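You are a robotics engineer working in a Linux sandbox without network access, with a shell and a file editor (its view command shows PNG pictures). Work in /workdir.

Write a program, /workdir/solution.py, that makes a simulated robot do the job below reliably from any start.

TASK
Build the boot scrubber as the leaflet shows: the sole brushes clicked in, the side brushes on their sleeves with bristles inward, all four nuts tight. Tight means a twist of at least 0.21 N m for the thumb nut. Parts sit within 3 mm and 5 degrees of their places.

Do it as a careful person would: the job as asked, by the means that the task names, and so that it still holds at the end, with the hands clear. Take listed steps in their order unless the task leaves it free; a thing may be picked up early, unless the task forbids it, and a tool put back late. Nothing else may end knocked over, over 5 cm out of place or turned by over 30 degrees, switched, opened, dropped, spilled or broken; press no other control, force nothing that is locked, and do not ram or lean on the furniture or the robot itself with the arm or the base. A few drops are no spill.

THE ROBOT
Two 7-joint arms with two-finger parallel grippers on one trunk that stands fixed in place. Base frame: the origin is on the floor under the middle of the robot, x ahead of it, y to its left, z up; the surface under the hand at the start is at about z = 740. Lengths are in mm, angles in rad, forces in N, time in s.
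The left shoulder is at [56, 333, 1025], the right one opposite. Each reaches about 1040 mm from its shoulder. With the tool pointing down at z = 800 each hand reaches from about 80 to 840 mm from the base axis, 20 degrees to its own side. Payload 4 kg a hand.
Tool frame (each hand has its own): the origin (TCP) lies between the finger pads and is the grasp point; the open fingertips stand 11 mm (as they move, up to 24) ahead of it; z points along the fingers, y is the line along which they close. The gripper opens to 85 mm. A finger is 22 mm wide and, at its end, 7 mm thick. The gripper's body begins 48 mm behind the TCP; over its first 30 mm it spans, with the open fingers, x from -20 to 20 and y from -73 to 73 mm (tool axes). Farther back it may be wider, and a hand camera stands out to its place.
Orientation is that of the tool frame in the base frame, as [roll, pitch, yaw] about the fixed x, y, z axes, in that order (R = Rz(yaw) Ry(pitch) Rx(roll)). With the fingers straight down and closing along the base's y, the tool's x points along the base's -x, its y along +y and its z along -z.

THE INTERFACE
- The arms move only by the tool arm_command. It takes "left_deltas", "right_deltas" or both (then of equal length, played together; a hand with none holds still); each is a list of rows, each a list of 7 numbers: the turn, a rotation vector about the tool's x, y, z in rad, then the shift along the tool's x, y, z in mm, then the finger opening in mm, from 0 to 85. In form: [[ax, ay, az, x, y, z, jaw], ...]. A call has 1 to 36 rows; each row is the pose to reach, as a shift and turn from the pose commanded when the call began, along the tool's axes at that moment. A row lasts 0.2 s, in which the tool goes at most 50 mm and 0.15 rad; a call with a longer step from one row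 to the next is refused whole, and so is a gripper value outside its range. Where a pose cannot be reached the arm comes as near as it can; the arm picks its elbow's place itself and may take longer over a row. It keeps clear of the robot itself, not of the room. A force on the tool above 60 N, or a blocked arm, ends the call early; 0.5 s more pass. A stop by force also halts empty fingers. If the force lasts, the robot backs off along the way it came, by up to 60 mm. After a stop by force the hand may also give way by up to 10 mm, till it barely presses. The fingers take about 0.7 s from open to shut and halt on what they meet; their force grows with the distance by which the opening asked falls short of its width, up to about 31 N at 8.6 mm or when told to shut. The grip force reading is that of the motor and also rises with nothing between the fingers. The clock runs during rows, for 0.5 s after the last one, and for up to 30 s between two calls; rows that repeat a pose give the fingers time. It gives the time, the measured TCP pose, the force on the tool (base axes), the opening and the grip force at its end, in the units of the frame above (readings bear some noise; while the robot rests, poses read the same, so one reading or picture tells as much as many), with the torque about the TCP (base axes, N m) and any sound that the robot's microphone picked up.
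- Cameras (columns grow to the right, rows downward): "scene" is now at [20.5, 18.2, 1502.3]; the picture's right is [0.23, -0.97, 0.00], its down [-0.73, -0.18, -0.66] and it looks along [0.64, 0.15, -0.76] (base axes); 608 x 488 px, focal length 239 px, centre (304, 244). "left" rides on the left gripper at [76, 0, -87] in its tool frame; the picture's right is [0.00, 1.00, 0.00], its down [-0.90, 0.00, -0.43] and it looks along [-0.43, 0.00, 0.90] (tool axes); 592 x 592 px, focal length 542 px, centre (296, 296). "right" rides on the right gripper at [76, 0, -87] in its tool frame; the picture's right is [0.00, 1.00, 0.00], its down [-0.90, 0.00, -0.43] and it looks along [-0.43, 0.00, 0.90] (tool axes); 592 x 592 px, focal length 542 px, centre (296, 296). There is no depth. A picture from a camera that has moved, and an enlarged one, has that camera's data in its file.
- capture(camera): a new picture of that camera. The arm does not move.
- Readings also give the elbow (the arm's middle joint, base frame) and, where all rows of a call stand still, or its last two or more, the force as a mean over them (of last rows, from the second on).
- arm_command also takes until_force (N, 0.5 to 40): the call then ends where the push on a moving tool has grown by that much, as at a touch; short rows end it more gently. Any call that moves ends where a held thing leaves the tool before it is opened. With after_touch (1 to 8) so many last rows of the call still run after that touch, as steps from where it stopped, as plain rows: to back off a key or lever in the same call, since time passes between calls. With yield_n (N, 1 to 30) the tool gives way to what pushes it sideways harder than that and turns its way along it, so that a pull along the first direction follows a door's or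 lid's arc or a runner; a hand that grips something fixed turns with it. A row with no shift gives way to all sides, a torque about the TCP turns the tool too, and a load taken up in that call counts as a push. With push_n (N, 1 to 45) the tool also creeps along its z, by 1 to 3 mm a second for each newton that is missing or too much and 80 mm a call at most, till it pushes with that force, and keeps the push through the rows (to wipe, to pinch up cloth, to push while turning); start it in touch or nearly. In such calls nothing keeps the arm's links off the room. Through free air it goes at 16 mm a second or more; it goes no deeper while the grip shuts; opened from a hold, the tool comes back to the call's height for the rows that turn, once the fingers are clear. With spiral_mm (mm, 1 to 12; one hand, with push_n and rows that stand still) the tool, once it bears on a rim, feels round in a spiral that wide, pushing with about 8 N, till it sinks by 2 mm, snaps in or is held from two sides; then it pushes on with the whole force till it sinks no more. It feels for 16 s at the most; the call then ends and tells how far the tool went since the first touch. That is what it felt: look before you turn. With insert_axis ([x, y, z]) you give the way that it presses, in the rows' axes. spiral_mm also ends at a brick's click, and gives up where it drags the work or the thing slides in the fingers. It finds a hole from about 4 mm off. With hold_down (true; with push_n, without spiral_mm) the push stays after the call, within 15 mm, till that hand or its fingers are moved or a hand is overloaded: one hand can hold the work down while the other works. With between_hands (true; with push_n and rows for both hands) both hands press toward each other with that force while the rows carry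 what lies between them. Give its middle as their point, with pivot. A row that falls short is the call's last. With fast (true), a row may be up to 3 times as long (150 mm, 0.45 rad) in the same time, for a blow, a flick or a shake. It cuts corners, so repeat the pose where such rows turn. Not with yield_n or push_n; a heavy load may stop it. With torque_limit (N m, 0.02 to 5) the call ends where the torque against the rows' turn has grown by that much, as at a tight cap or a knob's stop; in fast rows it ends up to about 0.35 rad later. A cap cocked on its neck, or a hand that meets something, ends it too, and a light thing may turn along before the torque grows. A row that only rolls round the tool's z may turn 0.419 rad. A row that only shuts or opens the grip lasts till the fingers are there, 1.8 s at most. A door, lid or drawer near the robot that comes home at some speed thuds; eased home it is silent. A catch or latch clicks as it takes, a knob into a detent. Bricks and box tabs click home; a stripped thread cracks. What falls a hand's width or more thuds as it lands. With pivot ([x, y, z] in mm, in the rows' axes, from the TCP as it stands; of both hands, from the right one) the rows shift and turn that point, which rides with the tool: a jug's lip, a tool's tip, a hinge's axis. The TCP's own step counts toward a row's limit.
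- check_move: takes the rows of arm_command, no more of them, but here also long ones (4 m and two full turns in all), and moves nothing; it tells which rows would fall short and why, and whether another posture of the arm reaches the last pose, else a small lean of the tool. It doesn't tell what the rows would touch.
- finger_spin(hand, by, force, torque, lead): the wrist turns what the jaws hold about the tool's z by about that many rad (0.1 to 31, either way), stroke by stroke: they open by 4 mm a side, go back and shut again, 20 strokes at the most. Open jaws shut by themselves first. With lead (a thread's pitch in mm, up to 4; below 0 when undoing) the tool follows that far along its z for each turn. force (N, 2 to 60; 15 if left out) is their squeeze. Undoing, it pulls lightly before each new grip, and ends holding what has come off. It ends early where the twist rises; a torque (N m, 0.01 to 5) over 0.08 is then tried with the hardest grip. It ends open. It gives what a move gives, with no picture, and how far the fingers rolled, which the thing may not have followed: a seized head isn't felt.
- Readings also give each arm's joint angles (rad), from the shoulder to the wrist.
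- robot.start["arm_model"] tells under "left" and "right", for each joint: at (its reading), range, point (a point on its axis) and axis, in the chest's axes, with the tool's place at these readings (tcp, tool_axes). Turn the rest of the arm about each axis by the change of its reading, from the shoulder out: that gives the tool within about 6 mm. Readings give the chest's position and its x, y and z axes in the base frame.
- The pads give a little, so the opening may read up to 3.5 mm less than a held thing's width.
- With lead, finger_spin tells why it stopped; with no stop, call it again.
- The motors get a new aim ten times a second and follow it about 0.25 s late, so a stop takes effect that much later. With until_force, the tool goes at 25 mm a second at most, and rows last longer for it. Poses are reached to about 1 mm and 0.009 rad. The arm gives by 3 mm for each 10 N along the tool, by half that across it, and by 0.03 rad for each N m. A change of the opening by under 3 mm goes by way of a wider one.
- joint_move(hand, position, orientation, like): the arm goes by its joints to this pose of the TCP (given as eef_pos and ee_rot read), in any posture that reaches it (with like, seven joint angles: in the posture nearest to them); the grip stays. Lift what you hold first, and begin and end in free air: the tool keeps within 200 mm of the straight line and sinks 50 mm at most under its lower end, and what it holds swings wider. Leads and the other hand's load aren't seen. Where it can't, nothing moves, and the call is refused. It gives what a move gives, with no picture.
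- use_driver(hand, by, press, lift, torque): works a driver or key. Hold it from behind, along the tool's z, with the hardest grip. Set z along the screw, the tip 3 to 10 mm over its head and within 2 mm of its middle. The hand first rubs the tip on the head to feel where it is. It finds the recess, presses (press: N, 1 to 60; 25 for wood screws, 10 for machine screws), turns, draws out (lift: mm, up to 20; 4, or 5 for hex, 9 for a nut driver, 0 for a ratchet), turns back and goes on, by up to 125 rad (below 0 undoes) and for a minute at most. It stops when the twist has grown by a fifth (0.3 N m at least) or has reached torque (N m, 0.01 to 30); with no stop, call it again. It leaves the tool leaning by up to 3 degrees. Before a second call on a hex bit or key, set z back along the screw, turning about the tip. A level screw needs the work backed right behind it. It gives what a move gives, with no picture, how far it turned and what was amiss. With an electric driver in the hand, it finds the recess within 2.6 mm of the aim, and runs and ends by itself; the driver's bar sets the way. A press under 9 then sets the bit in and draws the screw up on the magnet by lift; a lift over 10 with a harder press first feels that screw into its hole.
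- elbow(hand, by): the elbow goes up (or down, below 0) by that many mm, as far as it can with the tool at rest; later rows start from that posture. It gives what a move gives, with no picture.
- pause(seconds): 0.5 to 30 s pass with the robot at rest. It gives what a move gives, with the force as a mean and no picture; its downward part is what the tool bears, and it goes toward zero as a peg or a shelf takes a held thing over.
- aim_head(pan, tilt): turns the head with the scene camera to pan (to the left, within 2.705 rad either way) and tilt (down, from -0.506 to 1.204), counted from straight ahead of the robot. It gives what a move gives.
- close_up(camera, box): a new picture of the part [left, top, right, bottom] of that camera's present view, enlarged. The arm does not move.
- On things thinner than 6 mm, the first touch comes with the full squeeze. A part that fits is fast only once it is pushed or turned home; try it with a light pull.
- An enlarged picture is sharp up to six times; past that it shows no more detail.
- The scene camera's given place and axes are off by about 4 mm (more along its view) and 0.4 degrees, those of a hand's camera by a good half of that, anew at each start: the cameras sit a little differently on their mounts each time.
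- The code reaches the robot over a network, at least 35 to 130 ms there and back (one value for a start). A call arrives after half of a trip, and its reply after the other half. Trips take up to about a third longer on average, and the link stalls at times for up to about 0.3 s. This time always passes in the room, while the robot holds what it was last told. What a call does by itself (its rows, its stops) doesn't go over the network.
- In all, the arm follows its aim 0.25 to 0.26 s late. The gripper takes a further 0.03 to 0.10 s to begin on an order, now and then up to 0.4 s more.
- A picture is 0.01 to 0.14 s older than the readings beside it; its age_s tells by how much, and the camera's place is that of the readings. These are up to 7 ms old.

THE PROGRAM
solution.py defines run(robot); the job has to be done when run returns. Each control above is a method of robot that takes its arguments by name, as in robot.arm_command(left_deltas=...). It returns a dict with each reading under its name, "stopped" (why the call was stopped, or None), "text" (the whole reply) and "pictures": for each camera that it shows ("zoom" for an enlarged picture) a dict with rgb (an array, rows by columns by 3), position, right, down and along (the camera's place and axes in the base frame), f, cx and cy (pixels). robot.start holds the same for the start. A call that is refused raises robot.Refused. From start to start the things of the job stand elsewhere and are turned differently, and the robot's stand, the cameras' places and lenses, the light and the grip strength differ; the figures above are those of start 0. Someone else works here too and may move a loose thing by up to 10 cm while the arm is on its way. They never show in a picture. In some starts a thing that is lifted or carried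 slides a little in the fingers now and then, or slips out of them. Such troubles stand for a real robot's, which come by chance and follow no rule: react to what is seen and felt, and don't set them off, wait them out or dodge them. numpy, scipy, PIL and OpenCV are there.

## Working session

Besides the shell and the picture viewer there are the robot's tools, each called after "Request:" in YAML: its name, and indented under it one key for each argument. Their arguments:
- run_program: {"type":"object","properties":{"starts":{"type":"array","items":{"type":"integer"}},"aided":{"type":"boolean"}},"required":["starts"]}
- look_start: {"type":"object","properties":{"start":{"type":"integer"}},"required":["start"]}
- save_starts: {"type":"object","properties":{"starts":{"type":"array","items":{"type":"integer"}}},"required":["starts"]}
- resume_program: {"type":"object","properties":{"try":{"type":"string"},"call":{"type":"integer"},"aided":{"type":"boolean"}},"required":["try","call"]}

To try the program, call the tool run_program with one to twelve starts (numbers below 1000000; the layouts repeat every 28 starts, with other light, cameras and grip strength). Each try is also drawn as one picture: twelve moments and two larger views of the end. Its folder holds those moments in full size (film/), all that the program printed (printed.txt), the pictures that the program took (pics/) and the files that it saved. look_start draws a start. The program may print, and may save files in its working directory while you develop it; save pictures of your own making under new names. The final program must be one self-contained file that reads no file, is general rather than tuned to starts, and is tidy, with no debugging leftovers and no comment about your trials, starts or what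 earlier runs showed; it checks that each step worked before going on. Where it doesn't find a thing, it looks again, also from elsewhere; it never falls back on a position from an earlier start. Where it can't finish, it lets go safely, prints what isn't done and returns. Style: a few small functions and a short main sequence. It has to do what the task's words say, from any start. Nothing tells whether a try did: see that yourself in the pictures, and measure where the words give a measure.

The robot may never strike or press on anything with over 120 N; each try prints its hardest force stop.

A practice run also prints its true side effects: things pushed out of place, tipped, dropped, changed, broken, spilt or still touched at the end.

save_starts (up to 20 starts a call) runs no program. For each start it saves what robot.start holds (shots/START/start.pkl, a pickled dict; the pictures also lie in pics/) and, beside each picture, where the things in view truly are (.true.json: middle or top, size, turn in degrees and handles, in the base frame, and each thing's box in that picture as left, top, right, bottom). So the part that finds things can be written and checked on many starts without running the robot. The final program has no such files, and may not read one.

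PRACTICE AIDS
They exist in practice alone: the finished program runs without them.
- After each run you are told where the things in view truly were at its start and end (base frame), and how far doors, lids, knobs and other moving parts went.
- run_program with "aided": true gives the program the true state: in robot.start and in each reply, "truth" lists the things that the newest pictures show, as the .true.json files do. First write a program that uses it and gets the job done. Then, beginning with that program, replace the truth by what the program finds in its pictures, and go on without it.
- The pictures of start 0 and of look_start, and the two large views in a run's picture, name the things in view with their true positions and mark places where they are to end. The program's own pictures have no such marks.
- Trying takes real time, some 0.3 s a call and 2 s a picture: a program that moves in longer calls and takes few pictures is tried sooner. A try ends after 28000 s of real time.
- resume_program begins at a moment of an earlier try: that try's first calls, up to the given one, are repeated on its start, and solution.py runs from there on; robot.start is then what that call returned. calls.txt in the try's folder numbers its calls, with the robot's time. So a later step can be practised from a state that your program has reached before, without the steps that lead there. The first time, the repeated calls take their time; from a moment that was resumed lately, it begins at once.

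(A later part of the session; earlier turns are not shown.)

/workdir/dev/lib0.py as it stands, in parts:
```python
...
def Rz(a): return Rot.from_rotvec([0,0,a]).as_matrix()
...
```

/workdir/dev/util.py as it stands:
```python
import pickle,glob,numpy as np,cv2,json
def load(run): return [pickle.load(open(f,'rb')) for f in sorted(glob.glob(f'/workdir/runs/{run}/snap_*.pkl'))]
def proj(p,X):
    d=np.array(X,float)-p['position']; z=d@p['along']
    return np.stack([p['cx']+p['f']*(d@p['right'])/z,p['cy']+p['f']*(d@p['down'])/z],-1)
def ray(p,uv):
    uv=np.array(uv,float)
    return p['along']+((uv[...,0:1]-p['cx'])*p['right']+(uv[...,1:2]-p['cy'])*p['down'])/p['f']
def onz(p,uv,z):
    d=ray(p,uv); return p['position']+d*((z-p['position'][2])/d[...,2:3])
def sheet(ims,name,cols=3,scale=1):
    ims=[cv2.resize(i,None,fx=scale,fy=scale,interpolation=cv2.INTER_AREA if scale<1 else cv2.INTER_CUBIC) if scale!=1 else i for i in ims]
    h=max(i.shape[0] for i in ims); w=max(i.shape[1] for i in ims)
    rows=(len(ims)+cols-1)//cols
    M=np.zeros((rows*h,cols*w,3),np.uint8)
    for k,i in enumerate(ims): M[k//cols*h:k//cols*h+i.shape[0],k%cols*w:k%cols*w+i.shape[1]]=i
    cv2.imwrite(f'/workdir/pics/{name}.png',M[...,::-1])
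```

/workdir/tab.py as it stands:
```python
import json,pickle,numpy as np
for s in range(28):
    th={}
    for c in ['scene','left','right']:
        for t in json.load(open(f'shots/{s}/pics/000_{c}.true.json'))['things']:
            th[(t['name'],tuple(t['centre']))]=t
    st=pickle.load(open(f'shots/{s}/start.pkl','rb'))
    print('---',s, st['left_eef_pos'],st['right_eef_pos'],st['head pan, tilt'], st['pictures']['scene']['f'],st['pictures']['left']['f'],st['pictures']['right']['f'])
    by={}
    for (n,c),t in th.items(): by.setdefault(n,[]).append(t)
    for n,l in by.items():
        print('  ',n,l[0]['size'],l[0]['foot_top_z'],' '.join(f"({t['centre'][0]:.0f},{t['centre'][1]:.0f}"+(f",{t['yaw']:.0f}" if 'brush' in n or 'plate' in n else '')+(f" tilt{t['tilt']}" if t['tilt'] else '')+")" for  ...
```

View /workdir/pics/a.png

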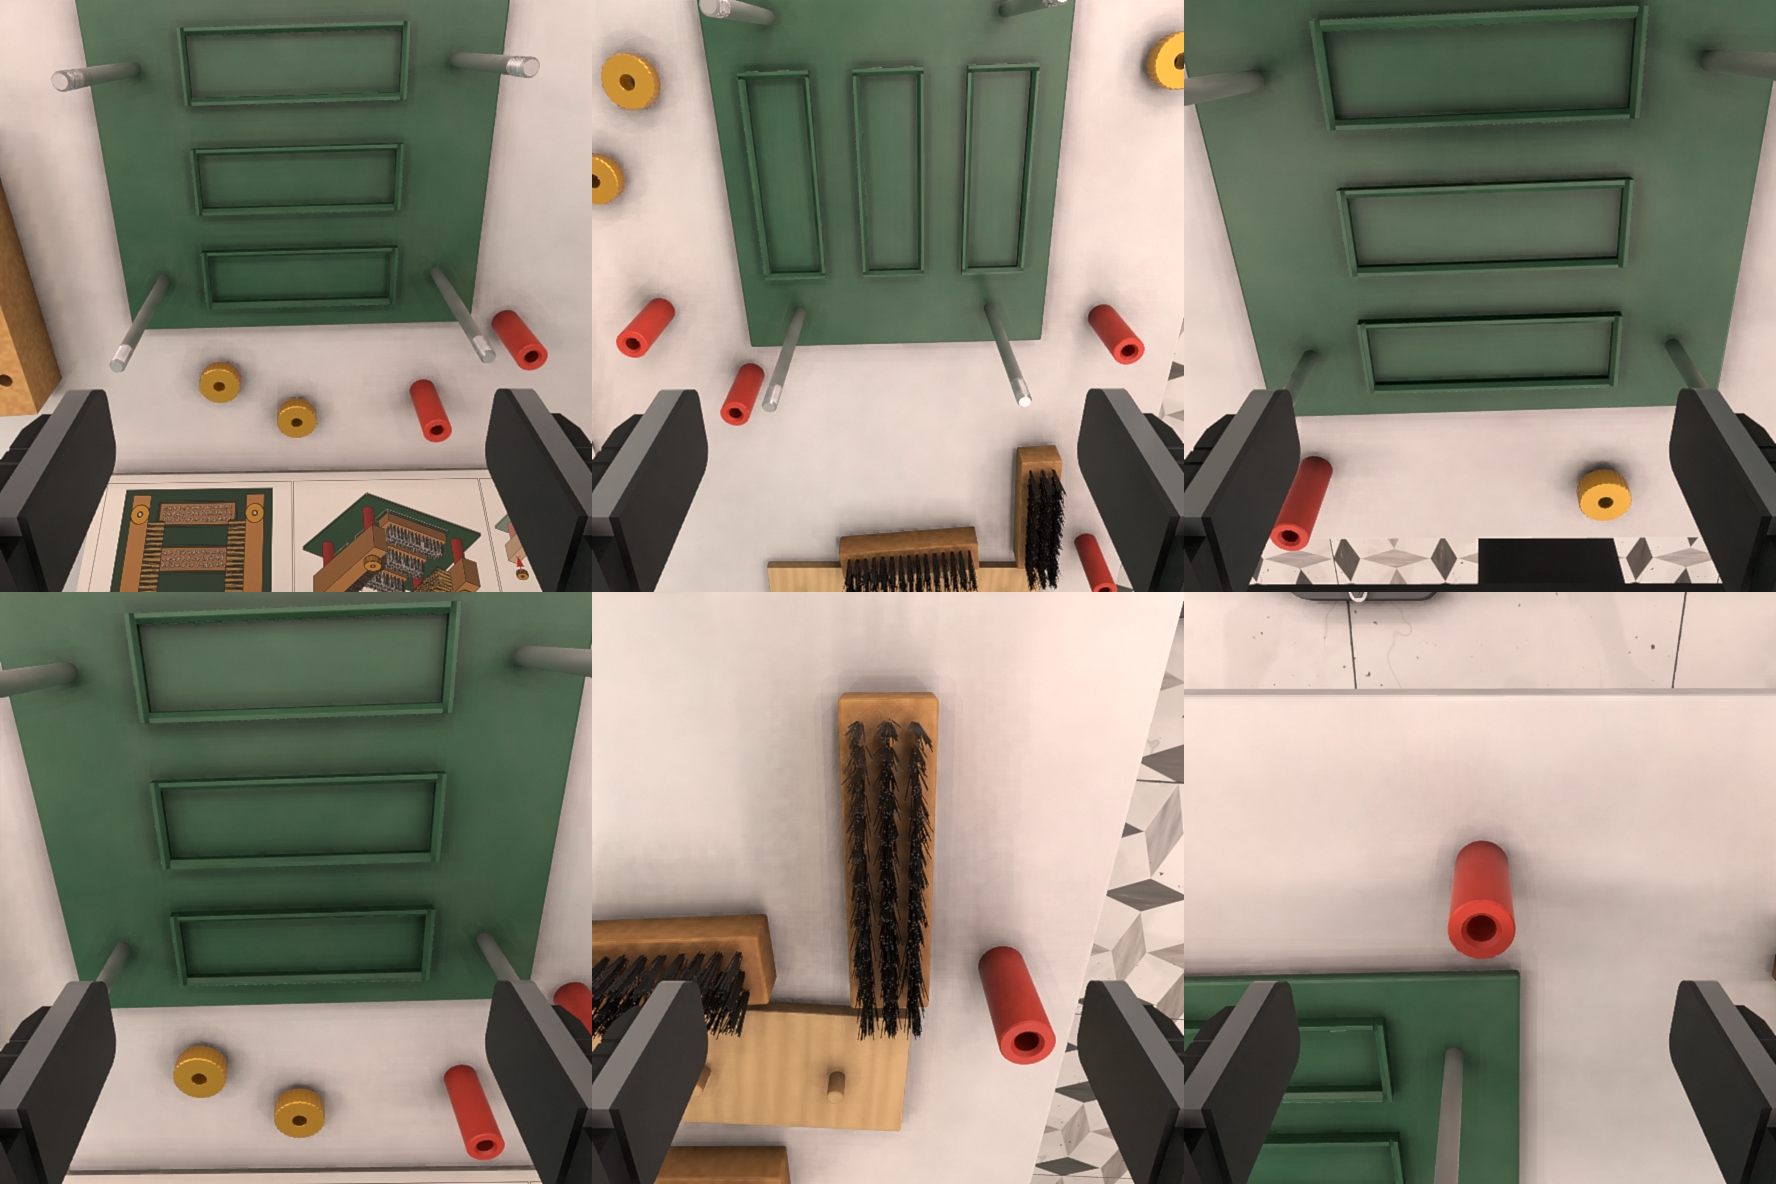

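View /workdir/pics/b.png

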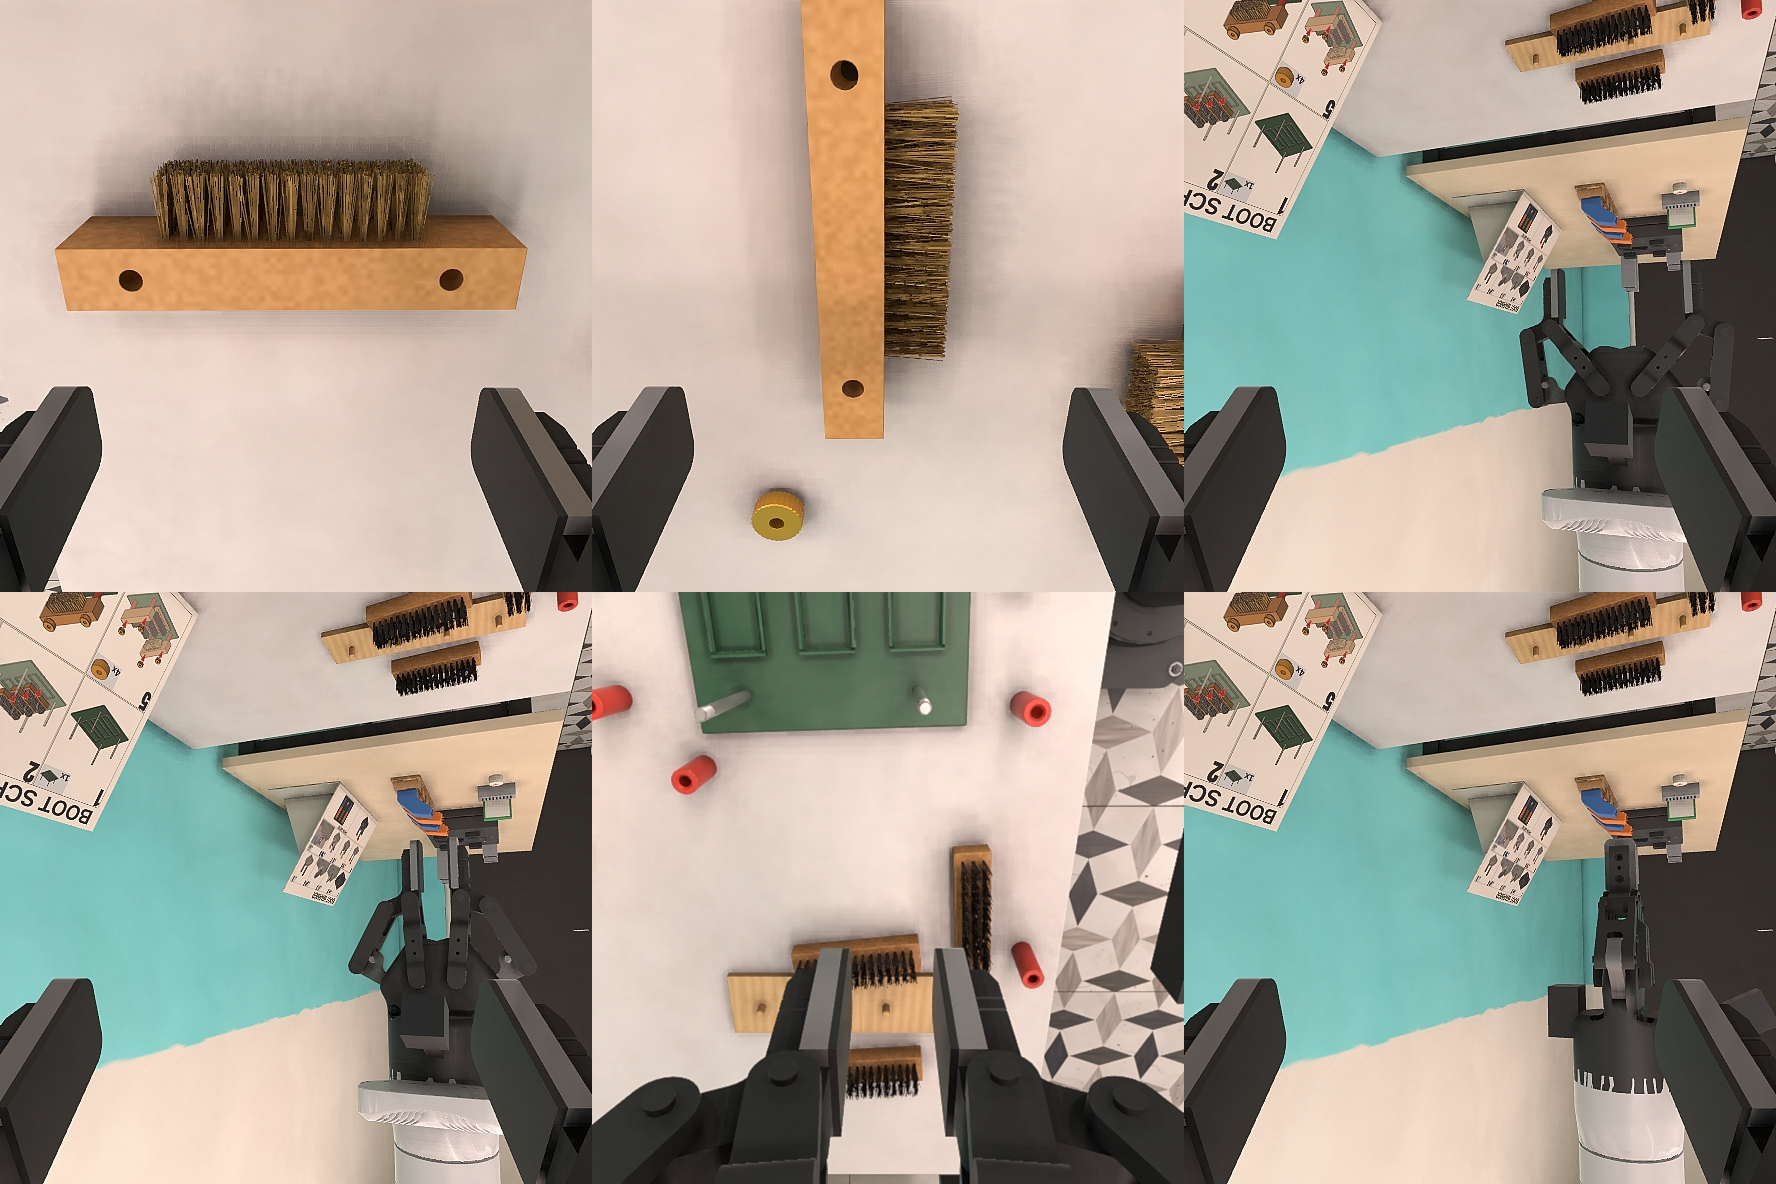

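```bash
cd /workdir/dev; cat >> util.py <<'E'
from scipy.spatial.transform import Rotation as Rot
def tool(s,h): return np.array(s['read'][h+'_eef_pos']),Rot.from_euler('xyz',s['read'][h+'_ee_rot']).as_matrix()
def rect(p,o,a,b,ra,rb,k=2,grid=10,lab=20):
    A,B=np.meshgrid(np.arange(ra[0],ra[1],1/k),np.arange(rb[0],rb[1],1/k))
    uv=proj(p,np.array(o)+A[...,None]*np.array(a)+B[...,None]*np.array(b)).astype(np.float32)-0.5
    im=cv2.remap(p['rgb'],uv[...,0],uv[...,1],cv2.INTER_CUBIC)
    if grid:
        ov=im.copy()
        for x in range(int(np.ceil(ra[0]/grid))*grid,ra[1],grid):
            c=int((x-ra[0])*k); ov[:,c]=(0,255,255) if x%lab==0 else (0,120,255)
            if x%lab==0: cv2.putText(im,str(x),(c,10),0,0.35,(255,255,0)); cv2.putText(ov,str(x),(c,10),0,0.35,(255,255,0))
        for y in range(int(np.ceil(rb[0]/grid))*grid,rb[1],grid):
            c=int((y-rb[0])*k); ov[c]=(0,255,255) if y%lab==0 else (0,120,255)
            if y%lab==0: cv2.putText(im,str(y),(0,c),0,0.35,(255,255,0)); cv2.putText(ov,str(y),(0,c),0,0.35,(255,255,0))
        im=cv2.addWeighted(im,0.7,ov,0.3,0)
    return im
E
python3 -c "
from util import *
S=load('005_start0')
ims=[]
for i in [19,21,23]:
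    o,R=tool(S[i],'left'); ims.append(rect(S[i]['pic'],o,R[:,1],R[:,2],(-80,80),(-170,40),3))
o,R=tool(S[27],'left'); ims.append(rect(S[27]['pic'],o,R[:,0],R[:,2],(-60,100),(-170,40),3))
ims=[(255*(i/255)**0.6).astype(np.uint8) for i in ims]
sheet(ims,'a',4)
ims=[]
c,s=np.cos(np.radians(-88)),np.sin(np.radians(-88))
for i,z in [(12,746),(11,746)]:
    ims.append(rect(S[i]['pic'],[500,72,z],[c,s,0],[s,-c,0],(-130,130),(-115,115),3.4))
sheet(ims,'b',2)
"
```

```text
(no output)
```

View /workdir/pics/a.png

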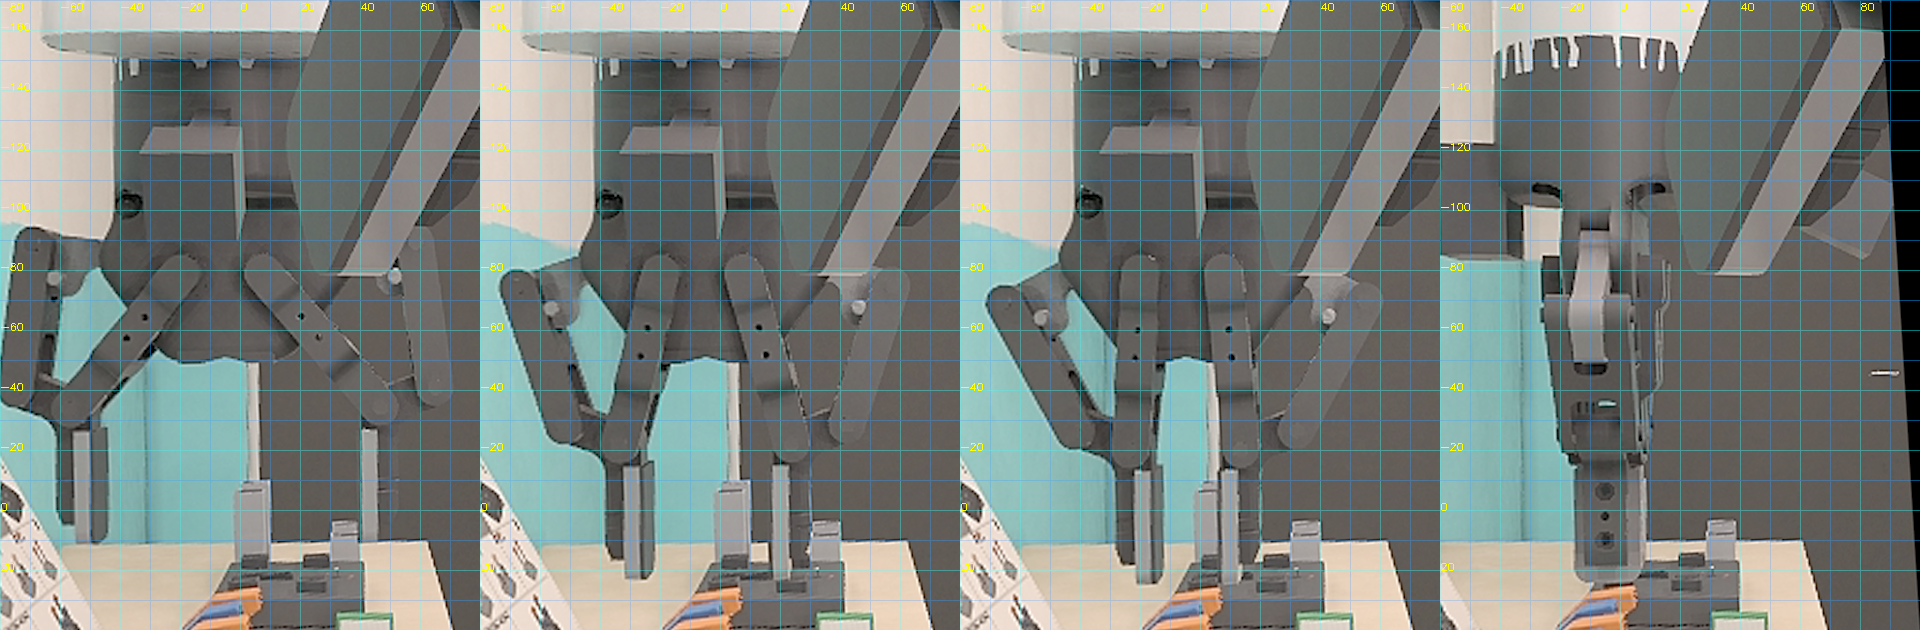

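View /workdir/pics/b.png

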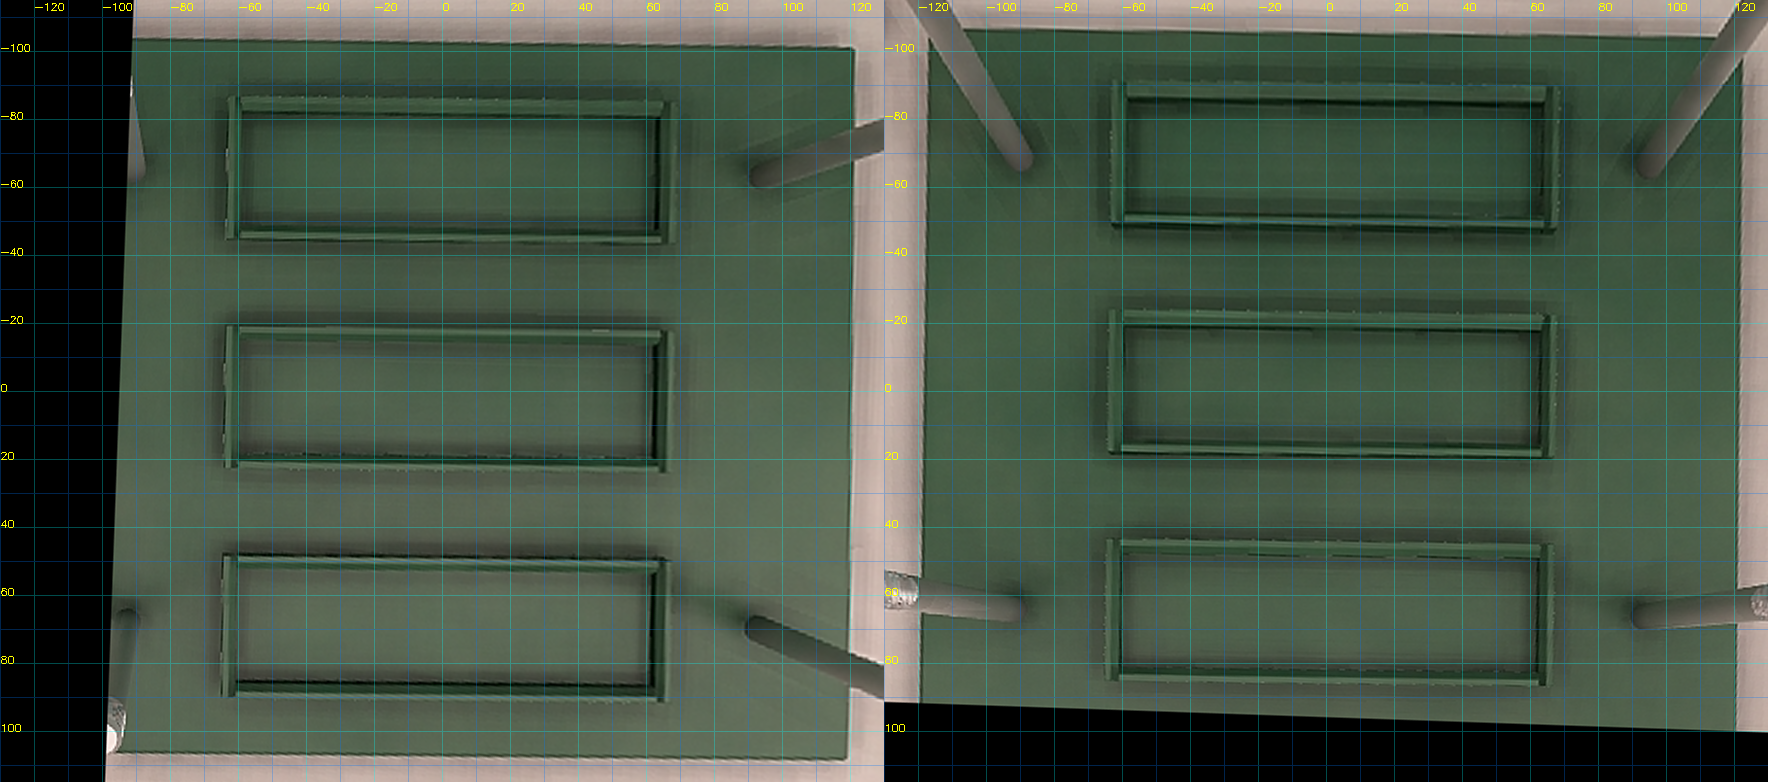

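```bash
cd /workdir
cat > dev/reach.py <<'E'
import json,numpy as np
for s in range(28):
    th={}
    for c in ['scene','left','right']:
        for t in json.load(open(f'/workdir/shots/{s}/pics/000_{c}.true.json'))['things']: th[(t['name'],tuple(t['centre']))]=t
    th=list(th.values())
    p=[t for t in th if 'plate' in t['name']][0]; a=np.radians(p['yaw']); R=np.array([[np.cos(a),-np.sin(a)],[np.sin(a),np.cos(a)]]); c=np.array(p['centre'][:2])
    dl=lambda x:int(np.hypot(x[0]-60,x[1]-330)); dr=lambda x:int(np.hypot(x[0]-60,x[1]+330))
    posts=[c+R@[i*92,j*66] for i in(-1,1) for j in(-1,1)]; fr=[c+R@[0,j*66] for j in(-1,0,1)]; sd=[c+R@[i*92,0] for i in(-1,1)]
    far=[(t['name'][:5],min(dl(t['centre']),dr(t['centre']))) for t in th if t['name']!='leaflet' and min(dl(t['centre']),dr(t['centre']))>715]
    print(s,c,p['yaw'],'frameL',max(map(dl,fr)),'postL',max(map(dl,posts)),'postR',max(map(dr,posts)),'best',max(min(dl(x),dr(x)) for x in posts),'sideR',max(map(dr,sd)),far)
E
python3 dev/reach.py
cd dev; python3 -c "
from util import *
S=load('005_start0')
ims=[]
ims.append(rect(S[16]['pic'],[447,-302,784],[1,0,0],[0,-1,0],(-105,105),(-45,60),4,grid=5,lab=10))
ims.append(rect(S[16]['pic'],[447,-302+2,740],[1,0,0],[0,0,-1],(-105,105),(-60,45),4,grid=5,lab=10))
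ims.append(rect(S[15]['pic'],[447,-302,784],[1,0,0],[0,-1,0],(-105,105),(-50,55),4,grid=5,lab=10))
ims.append(rect(S[8]['pic'],[378-16,351,740],[-np.sin(.07),np.cos(.07),0],[0,0,-1],(-105,105),(-60,45),4,grid=5,lab=10))
sheet(ims,'a',2)
"
```

```text
0 [500.  72.] -88.0 frameL 566 postL 616 postR 706 best 597 sideR 659 []
1 [ 585. -103.] -92.0 frameL 733 postL 789 postR 673 best 673 sideR 617 [('space', 786), ('space', 823), ('sole ', 719)]
2 [ 436. -158.] 95.0 frameL 653 postL 729 postR 510 best 510 sideR 452 [('side ', 734)]
3 [613. -58.] 107.0 frameL 718 postL 788 postR 700 best 674 sideR 637 [('sole ', 770), ('thumb', 763)]
4 [688.  15.] -116.0 frameL 768 postL 774 postR 829 best 773 sideR 793 [('sole ', 856), ('thumb', 809), ('thumb', 730), ('thumb', 716)]
5 [582. 107.] -7.0 frameL 589 postL 675 postR 792 best 675 sideR 746 [('side ', 752), ('sole ', 724)]
6 [609.  89.] -9.0 frameL 619 postL 706 postR 802 best 706 sideR 757 []
7 [498. -30.] -90.0 frameL 619 postL 676 postR 638 best 570 sideR 587 []
8 [ 560. -138.] -175.0 frameL 735 postL 795 postR 643 best 643 sideR 624 [('side ', 725), ('sole ', 773), ('thumb', 747)]
9 [530.  34.] -94.0 frameL 614 postL 658 postR 705 best 593 sideR 659 []
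10 [548.  70.] -90.0 frameL 611 postL 656 postR 740 best 633 sideR 692 [('sole ', 767)]
11 [ 593. -144.] 95.0 frameL 760 postL 825 postR 655 best 655 sideR 593 [('side ', 740), ('space', 727), ('thumb', 849)]
12 [625.  22.] -110.0 frameL 708 postL 727 postR 778 best 702 sideR 740 []
13 [487.  53.] -92.0 frameL 566 postL 614 postR 685 best 568 sideR 640 [('thumb', 724)]
14 [493. -87.] -20.0 frameL 630 postL 712 postR 607 best 607 sideR 560 [('space', 821), ('thumb', 740)]
15 [611.  36.] -91.0 frameL 683 postL 727 postR 768 best 673 sideR 717 [('side ', 719), ('thumb', 767)]
16 [ 501. -111.] 114.0 frameL 650 postL 733 postR 569 best 569 sideR 504 [('space', 718), ('sole ', 730)]
17 [548.  20.] -90.0 frameL 634 postL 684 postR 708 best 611 sideR 658 [('sole ', 774)]
18 [548. -80.] -90.0 frameL 689 postL 747 postR 651 best 638 sideR 595 [('sole ', 776), ('thumb', 732)]
19 [643. -93.] -87.0 frameL 772 postL 830 postR 724 best 722 sideR 665 [('space', 821), ('sole ', 734), ('thumb', 771)]
20 [527. -45.] -3.0 frameL 639 postL 712 postR 660 best 644 sideR 625 [('thumb', 788), ('thumb', 735)]
21 [574.   6.] -92.0 frameL 665 postL 712 postR 721 best 628 sideR 671 [('sole ', 752), ('thumb', 819)]
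22 [704. -24.] 176.0 frameL 764 postL 846 postR 825 best 796 sideR 794 [('sole ', 736)]
23 [555. -63.] 94.0 frameL 682 postL 743 postR 662 best 628 sideR 606 [('thumb', 733)]
24 [599.  -1.] 99.0 frameL 684 postL 742 postR 730 best 666 sideR 671 []
25 [628.  67.] -33.0 frameL 638 postL 728 postR 791 best 728 sideR 732 [('thumb', 717)]
26 [707. -83.] -169.0 frameL 814 postL 879 postR 796 best 796 sideR 783 [('thumb', 795)]
27 [496.  49.] -5.0 frameL 552 postL 631 postR 689 best 604 sideR 645 []
```

View /workdir/pics/a.png

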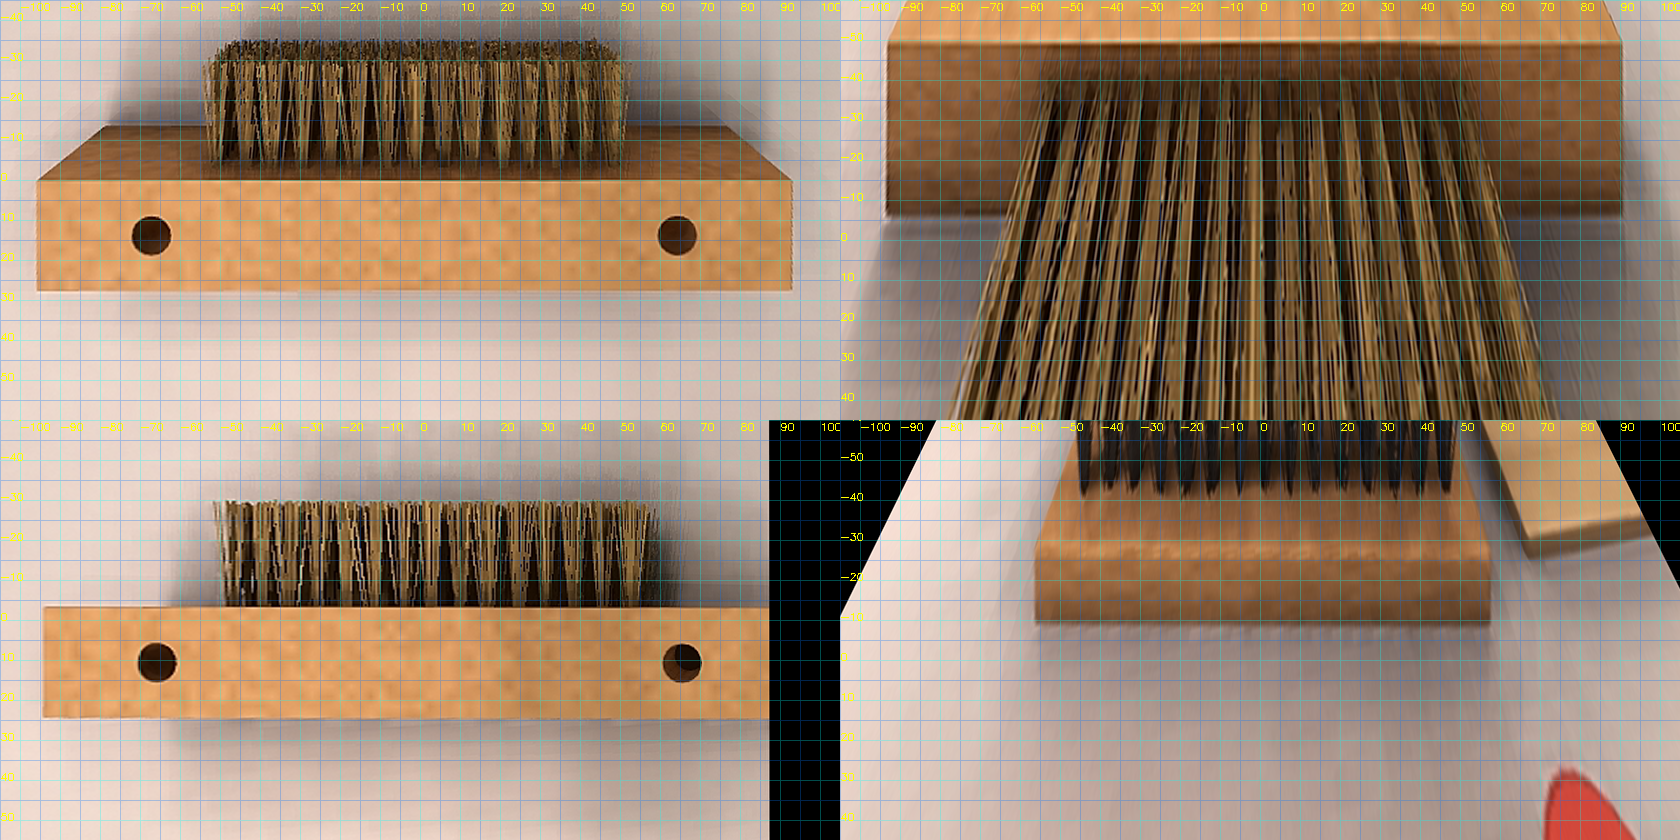

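```bash
cd /workdir/dev; python3 -c "
from util import *
np.set_printoptions(precision=2,suppress=True,linewidth=150)
S=load('005_start0')
def show(p,o,R):
    A=np.stack([p['right'],p['down'],p['along']],1)
    print(R.T@(p['position']-o), np.degrees(Rot.from_matrix(R.T@A).as_euler('zyx')),p['age_s'])
for s in S[:5]+S[11:15]:
    show(s['pic'],*tool(s,s['cam']))
print()
for k in range(5):
    st=pickle.load(open(f'../shots/{k}/start.pkl','rb'))
    show(st['pictures']['left'],*tool({'read':st},'left'))
ims=[]
for k in range(28):
    st=pickle.load(open(f'../shots/{k}/start.pkl','rb'))
    ims.append(st['pictures']['left']['rgb'])
sheet(ims,'a',7,0.42)
sheet([S[10]['pic']['rgb'][240:400,220:380],S[0]['pic']['rgb'][220:380,90:250],S[9]['pic']['rgb'][70:230,220:380],S[12]['pic']['rgb'][300:460,120:280]],'b',4,3)
"
```

```text
[ 75.78  -0.27 -87.45] [ 89.99 -25.5    0.07] 0.093
[ 75.54  -0.08 -87.72] [ 90.04 -25.53  -0.03] 0.081
[ 75.33   0.17 -87.55] [ 89.98 -25.49   0.02] 0.076
[ 75.8    0.13 -87.9 ] [ 90.06 -25.4    0.08] 0.087
[ 75.65  -0.45 -88.2 ] [ 89.91 -25.46  -0.04] 0.065
[ 75.3    0.55 -86.  ] [ 89.93 -25.37  -0.1 ] 0.085
[ 76.7    0.47 -86.4 ] [ 89.86 -25.46  -0.01] 0.073
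[ 76.5   -1.07 -86.89] [ 89.91 -25.52   0.07] 0.075
[ 74.71  -1.24 -86.7 ] [ 90.01 -25.55  -0.04] 0.076

[ 75.52  -0.03 -88.05] [ 89.97 -25.42  -0.07] 0.071
[ 75.7    0.38 -87.8 ] [ 90.03 -25.54   0.07] 0.025
[ 75.9   -0.12 -87.6 ] [ 90.03 -25.58  -0.02] 0.032
[ 75.52  -0.18 -87.65] [ 89.87 -25.44  -0.06] 0.035
[ 75.7  -0.  -87.8] [ 89.99 -25.45  -0.02] 0.071
```

View /workdir/pics/a.png

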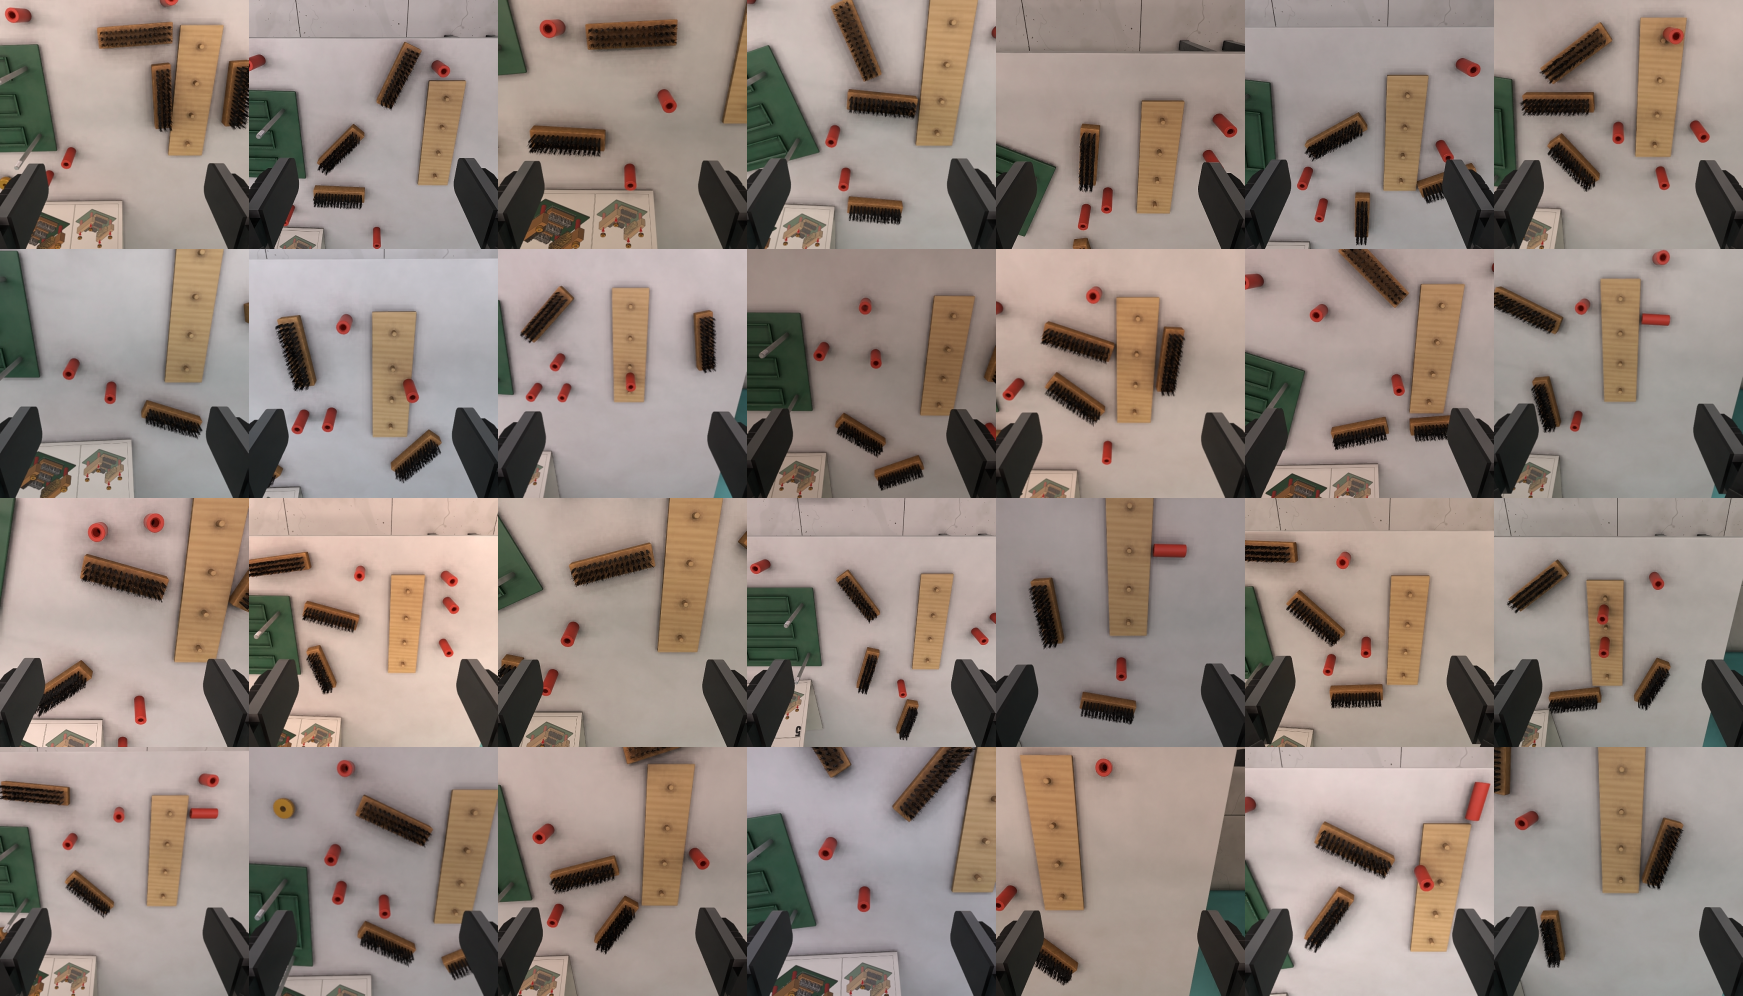

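View /workdir/pics/b.png

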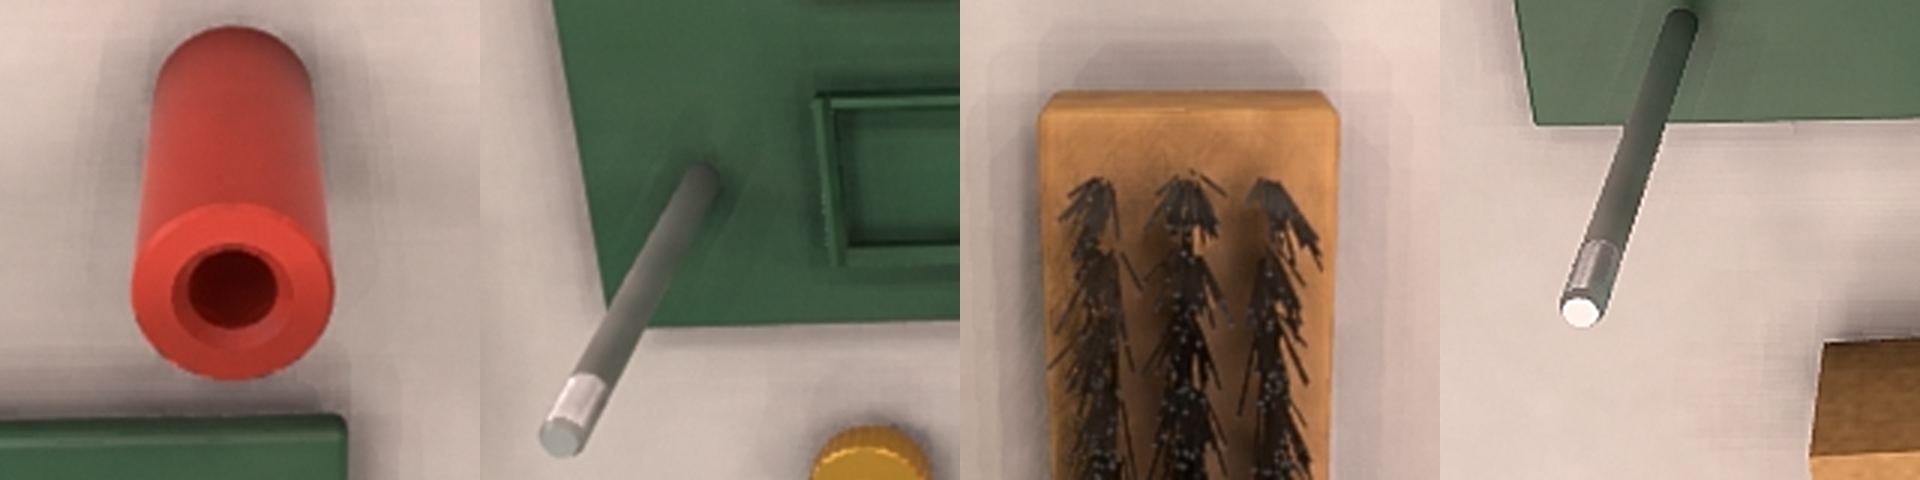

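```bash
cd /workdir/dev; cat > vis0.py <<'E'
import numpy as np, cv2
from scipy.spatial.transform import Rotation as Rot
from scipy.optimize import least_squares
from scipy.ndimage import map_coordinates
def rot(v): return cv2.Rodrigues(np.asarray(v,float))[0]
class View:
    def __init__(s,pic,fix=np.zeros(6)):
        s.pic=pic
        rgb=pic['rgb'].astype(np.float32)
        px=rgb[::4,::4].reshape(-1,3); top=px.max(1)
        grey=px[(top-px.min(1)<0.3*top)]
        v=grey.sum(1); white=np.median(grey[v>=np.percentile(v,70)],0)
        s.rgb=rgb/white
        hsv=cv2.cvtColor(cv2.GaussianBlur(s.rgb,(0,0),0.7),cv2.COLOR_RGB2HSV)
        s.h,s.s,s.v=hsv[...,0],hsv[...,1],hsv[...,2]
        s.f=pic['f']; s.c=np.array([pic['cx'],pic['cy']])-0.5
        s.A0=np.stack([pic['right'],pic['down'],pic['along']],1); s.o0=np.array(pic['position'],float)
        s.mount(fix)
    def mount(s,fix):
        s.o=s.o0+s.A0@fix[:3]; s.A=s.A0@rot(fix[3:6])
    def project(s,X):
        d=(X-s.o)@s.A; return s.c+s.f*d[...,:2]/np.maximum(d[...,2:],1)
    def ray(s,uv):
        uv=(np.asarray(uv,float)-s.c)/s.f
        return np.concatenate([uv,np.ones_like(uv[...,:1])],-1)@s.A.T
    def onz(s,uv,z):
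        d=s.ray(uv); return s.o+d*(z-s.o[2])/d[...,2:]
    def mask(s,k):
        h,sa,v=s.h,s.s,s.v
        if k=='green': return (h>85)&(h<170)&(sa>0.14)&(v>0.1)
        if k=='red': return ((h<13)|(h>345))&(sa>0.4)&(v>0.1)
        if k=='yellow': return (h>36)&(h<65)&(sa>0.55)&(v>0.15)
        if k=='wood': return (h>15)&(h<45)&(sa>0.3)&(v>0.15)
        if k=='table': return (sa<0.2)&(v>0.4)
def box(l,w,z0,z1): return np.array([[i*l/2,j*w/2,z] for i in(-1,1) for j in(-1,1) for z in(z0,z1)],float)
def ring(r,z,c=(0,0),n=36):
    a=np.arange(n)*2*np.pi/n; return np.stack([c[0]+r*np.cos(a),c[1]+r*np.sin(a),np.full(n,z)],1)
def cyl(r,z0,z1,c=(0,0)): return np.vstack([ring(r,z0,c),ring(r,z1,c)])
def pose(x,y,z,a):
    T=np.eye(4); T[:3,:3]=rot([0,0,a]); T[:3,3]=x,y,z; return T
def app(T,X): return X@T[:3,:3].T+T[:3,3]
def sample(img,uv):
    uv=uv.astype(np.float32); sh=uv.shape[:-1]
    out=cv2.remap(img,uv[...,0].reshape(sh[0],-1),uv[...,1].reshape(sh[0],-1),cv2.INTER_LINEAR,borderValue=0)
    return out.reshape(sh+img.shape[2:])
def edges(view,T,V,inner,outer,reach,gap=4):
    uv=view.project(app(T,V)); i=cv2.convexHull(uv.astype(np.float32),returnPoints=False)[:,0]; j=np.roll(i,-1)
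    d=uv[j]-uv[i]; L=np.linalg.norm(d,axis=1)+1e-9; cum=np.r_[0,np.cumsum(L)]
    at=np.linspace(0,cum[-1],int(np.clip(cum[-1]/gap,24,400)),endpoint=False); k=np.searchsorted(cum,at,'right')-1
    X=V[i[k]]+((at-cum[k])/L[k])[:,None]*(V[j[k]]-V[i[k]])
    tg=d[k]/L[k,None]; n=np.stack([tg[:,1],-tg[:,0]],1); p=view.project(app(T,X))
    t=np.arange(-reach-4,reach+4.1,0.5)
    line=p[:,None]+t[None,:,None]*n[:,None]
    a=sample(inner.astype(np.float32),line); b=sample(outer.astype(np.float32),line)
    col=sum(sample(view.rgb,line+w*tg[:,None]) for w in(-1,0,1))/3
    g=np.linalg.norm(col[:,9:-7]-col[:,7:-9],axis=2)
    sc=g*np.minimum(a[:,3:-13],a[:,1:-15])*np.minimum(b[:,13:-3],b[:,15:-1])*np.exp(-0.5*(t[8:-8]/(reach+1))**2)
    m=sc.argmax(1); ok=sc.max(1)>0.03
    w=col[np.arange(len(p))[:,None],m[:,None]+8+np.arange(-4,5)]
    dw=np.diff(w,axis=1); e=np.maximum((dw*dw[:,2:6].sum(1,keepdims=True)).sum(2),0)**2+1e-15
    off=t[m+8]+(e*np.arange(-1.75,2,0.5)).sum(1)/e.sum(1)
    return X[ok],n[ok],(p+off[:,None]*n)[ok]
E
cat > ba.py <<'E'
from util import *
from vis0 import *
np.set_printoptions(precision=2,suppress=True,linewidth=150)
S=load('005_start0')
Cn=np.array([[0,-np.cos(np.radians(25.5)),-np.sin(np.radians(25.5))],[1,0,0],[0,-np.sin(np.radians(25.5)),np.cos(np.radians(25.5))]])
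for mode in ['given','read']:
  views=[];cam=[]
  for s in S[:7]+S[11:15]:
    p=dict(s['pic'])
    if mode=='read':
        o,R=tool(s,s['cam']); p['position']=o+R@[75.7,0,-87.3]; A=R@Cn; p['right'],p['down'],p['along']=A.T
    views.append(View(p)); cam.append(int(s['cam']=='right'))
  x=np.r_[500,72,np.radians(-88),np.zeros(12),0,0,0]
  V=box(240,210,0,6)
  def upd(x):
    for v,c in zip(views,cam): v.mount(x[3+6*c:9+6*c]); v.f=541.6*(1+x[17])
    return pose(x[0],x[1],740,x[2])
  def adj(X,x): return X+np.c_[X[:,0]/120*x[15],X[:,1]/105*x[15],X[:,2]/6*x[16]]
  for reach in (14,6,3,2):
    T=upd(x); E=[edges(v,T,V,v.mask('green'),v.mask('table'),reach) for v in views]
    def res(x,split=False):
        T=upd(x); r=[((v.project(app(T,adj(X,x)))-q)*n).sum(1) for v,(X,n,q) in zip(views,E)]
        return r if split else np.concatenate(r+[x[3:15]/np.tile([3,3,3,.005,.005,.005],2)])
    x=least_squares(res,x,loss='soft_l1',f_scale=0.5,x_scale='jac').x
  print(mode,x[:2],np.degrees(x[2]),'L',x[3:6],np.degrees(x[6:9]),'R',x[9:12],np.degrees(x[12:15]),x[15:17],x[17]*100)
  print([(len(r),round(float(np.median(abs(r))),2)) for r in res(x,1)])
  if mode=='given': pickle.dump(x,open('ba0.pkl','wb'))
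E
python3 ba.py
```

```text
given [499.81  72.33] -88.6316194509974 L [-1.21 -2.28 -0.61] [ 0.25 -0.09  0.34] R [ 1.98  0.78 -0.4 ] [ 0.19  0.12 -0.01] [-0.19  1.13] 0.04138605963265253
[(230, 1.99), (243, 0.2), (230, 0.63), (240, 0.2), (210, 0.64), (242, 0.18), (209, 0.52), (231, 1.16), (242, 0.92), (230, 0.78), (241, 1.6)]
read [499.39  71.76] -89.24169319311248 L [-0.06  0.11  0.46] [-0.02 -0.   -0.  ] R [ 1.89  0.11 -0.35] [-0.01  0.07  0.02] [-4.66 26.52] -1.8157569603307042
[(2, 0.34), (0, nan), (1, 0.48), (1, 0.03), (0, nan), (0, nan), (0, nan), (1, 1.18), (2, 1.49), (1, 0.45), (1, 0.02)]
numpy/_core/fromnumeric.py:3860: RuntimeWarning: Mean of empty slice.
  return _methods._mean(a, axis=axis, dtype=dtype,
numpy/_core/_methods.py:144: RuntimeWarning: invalid value encountered in scalar divide
  ret = ret.dtype.type(ret / rcount)
```

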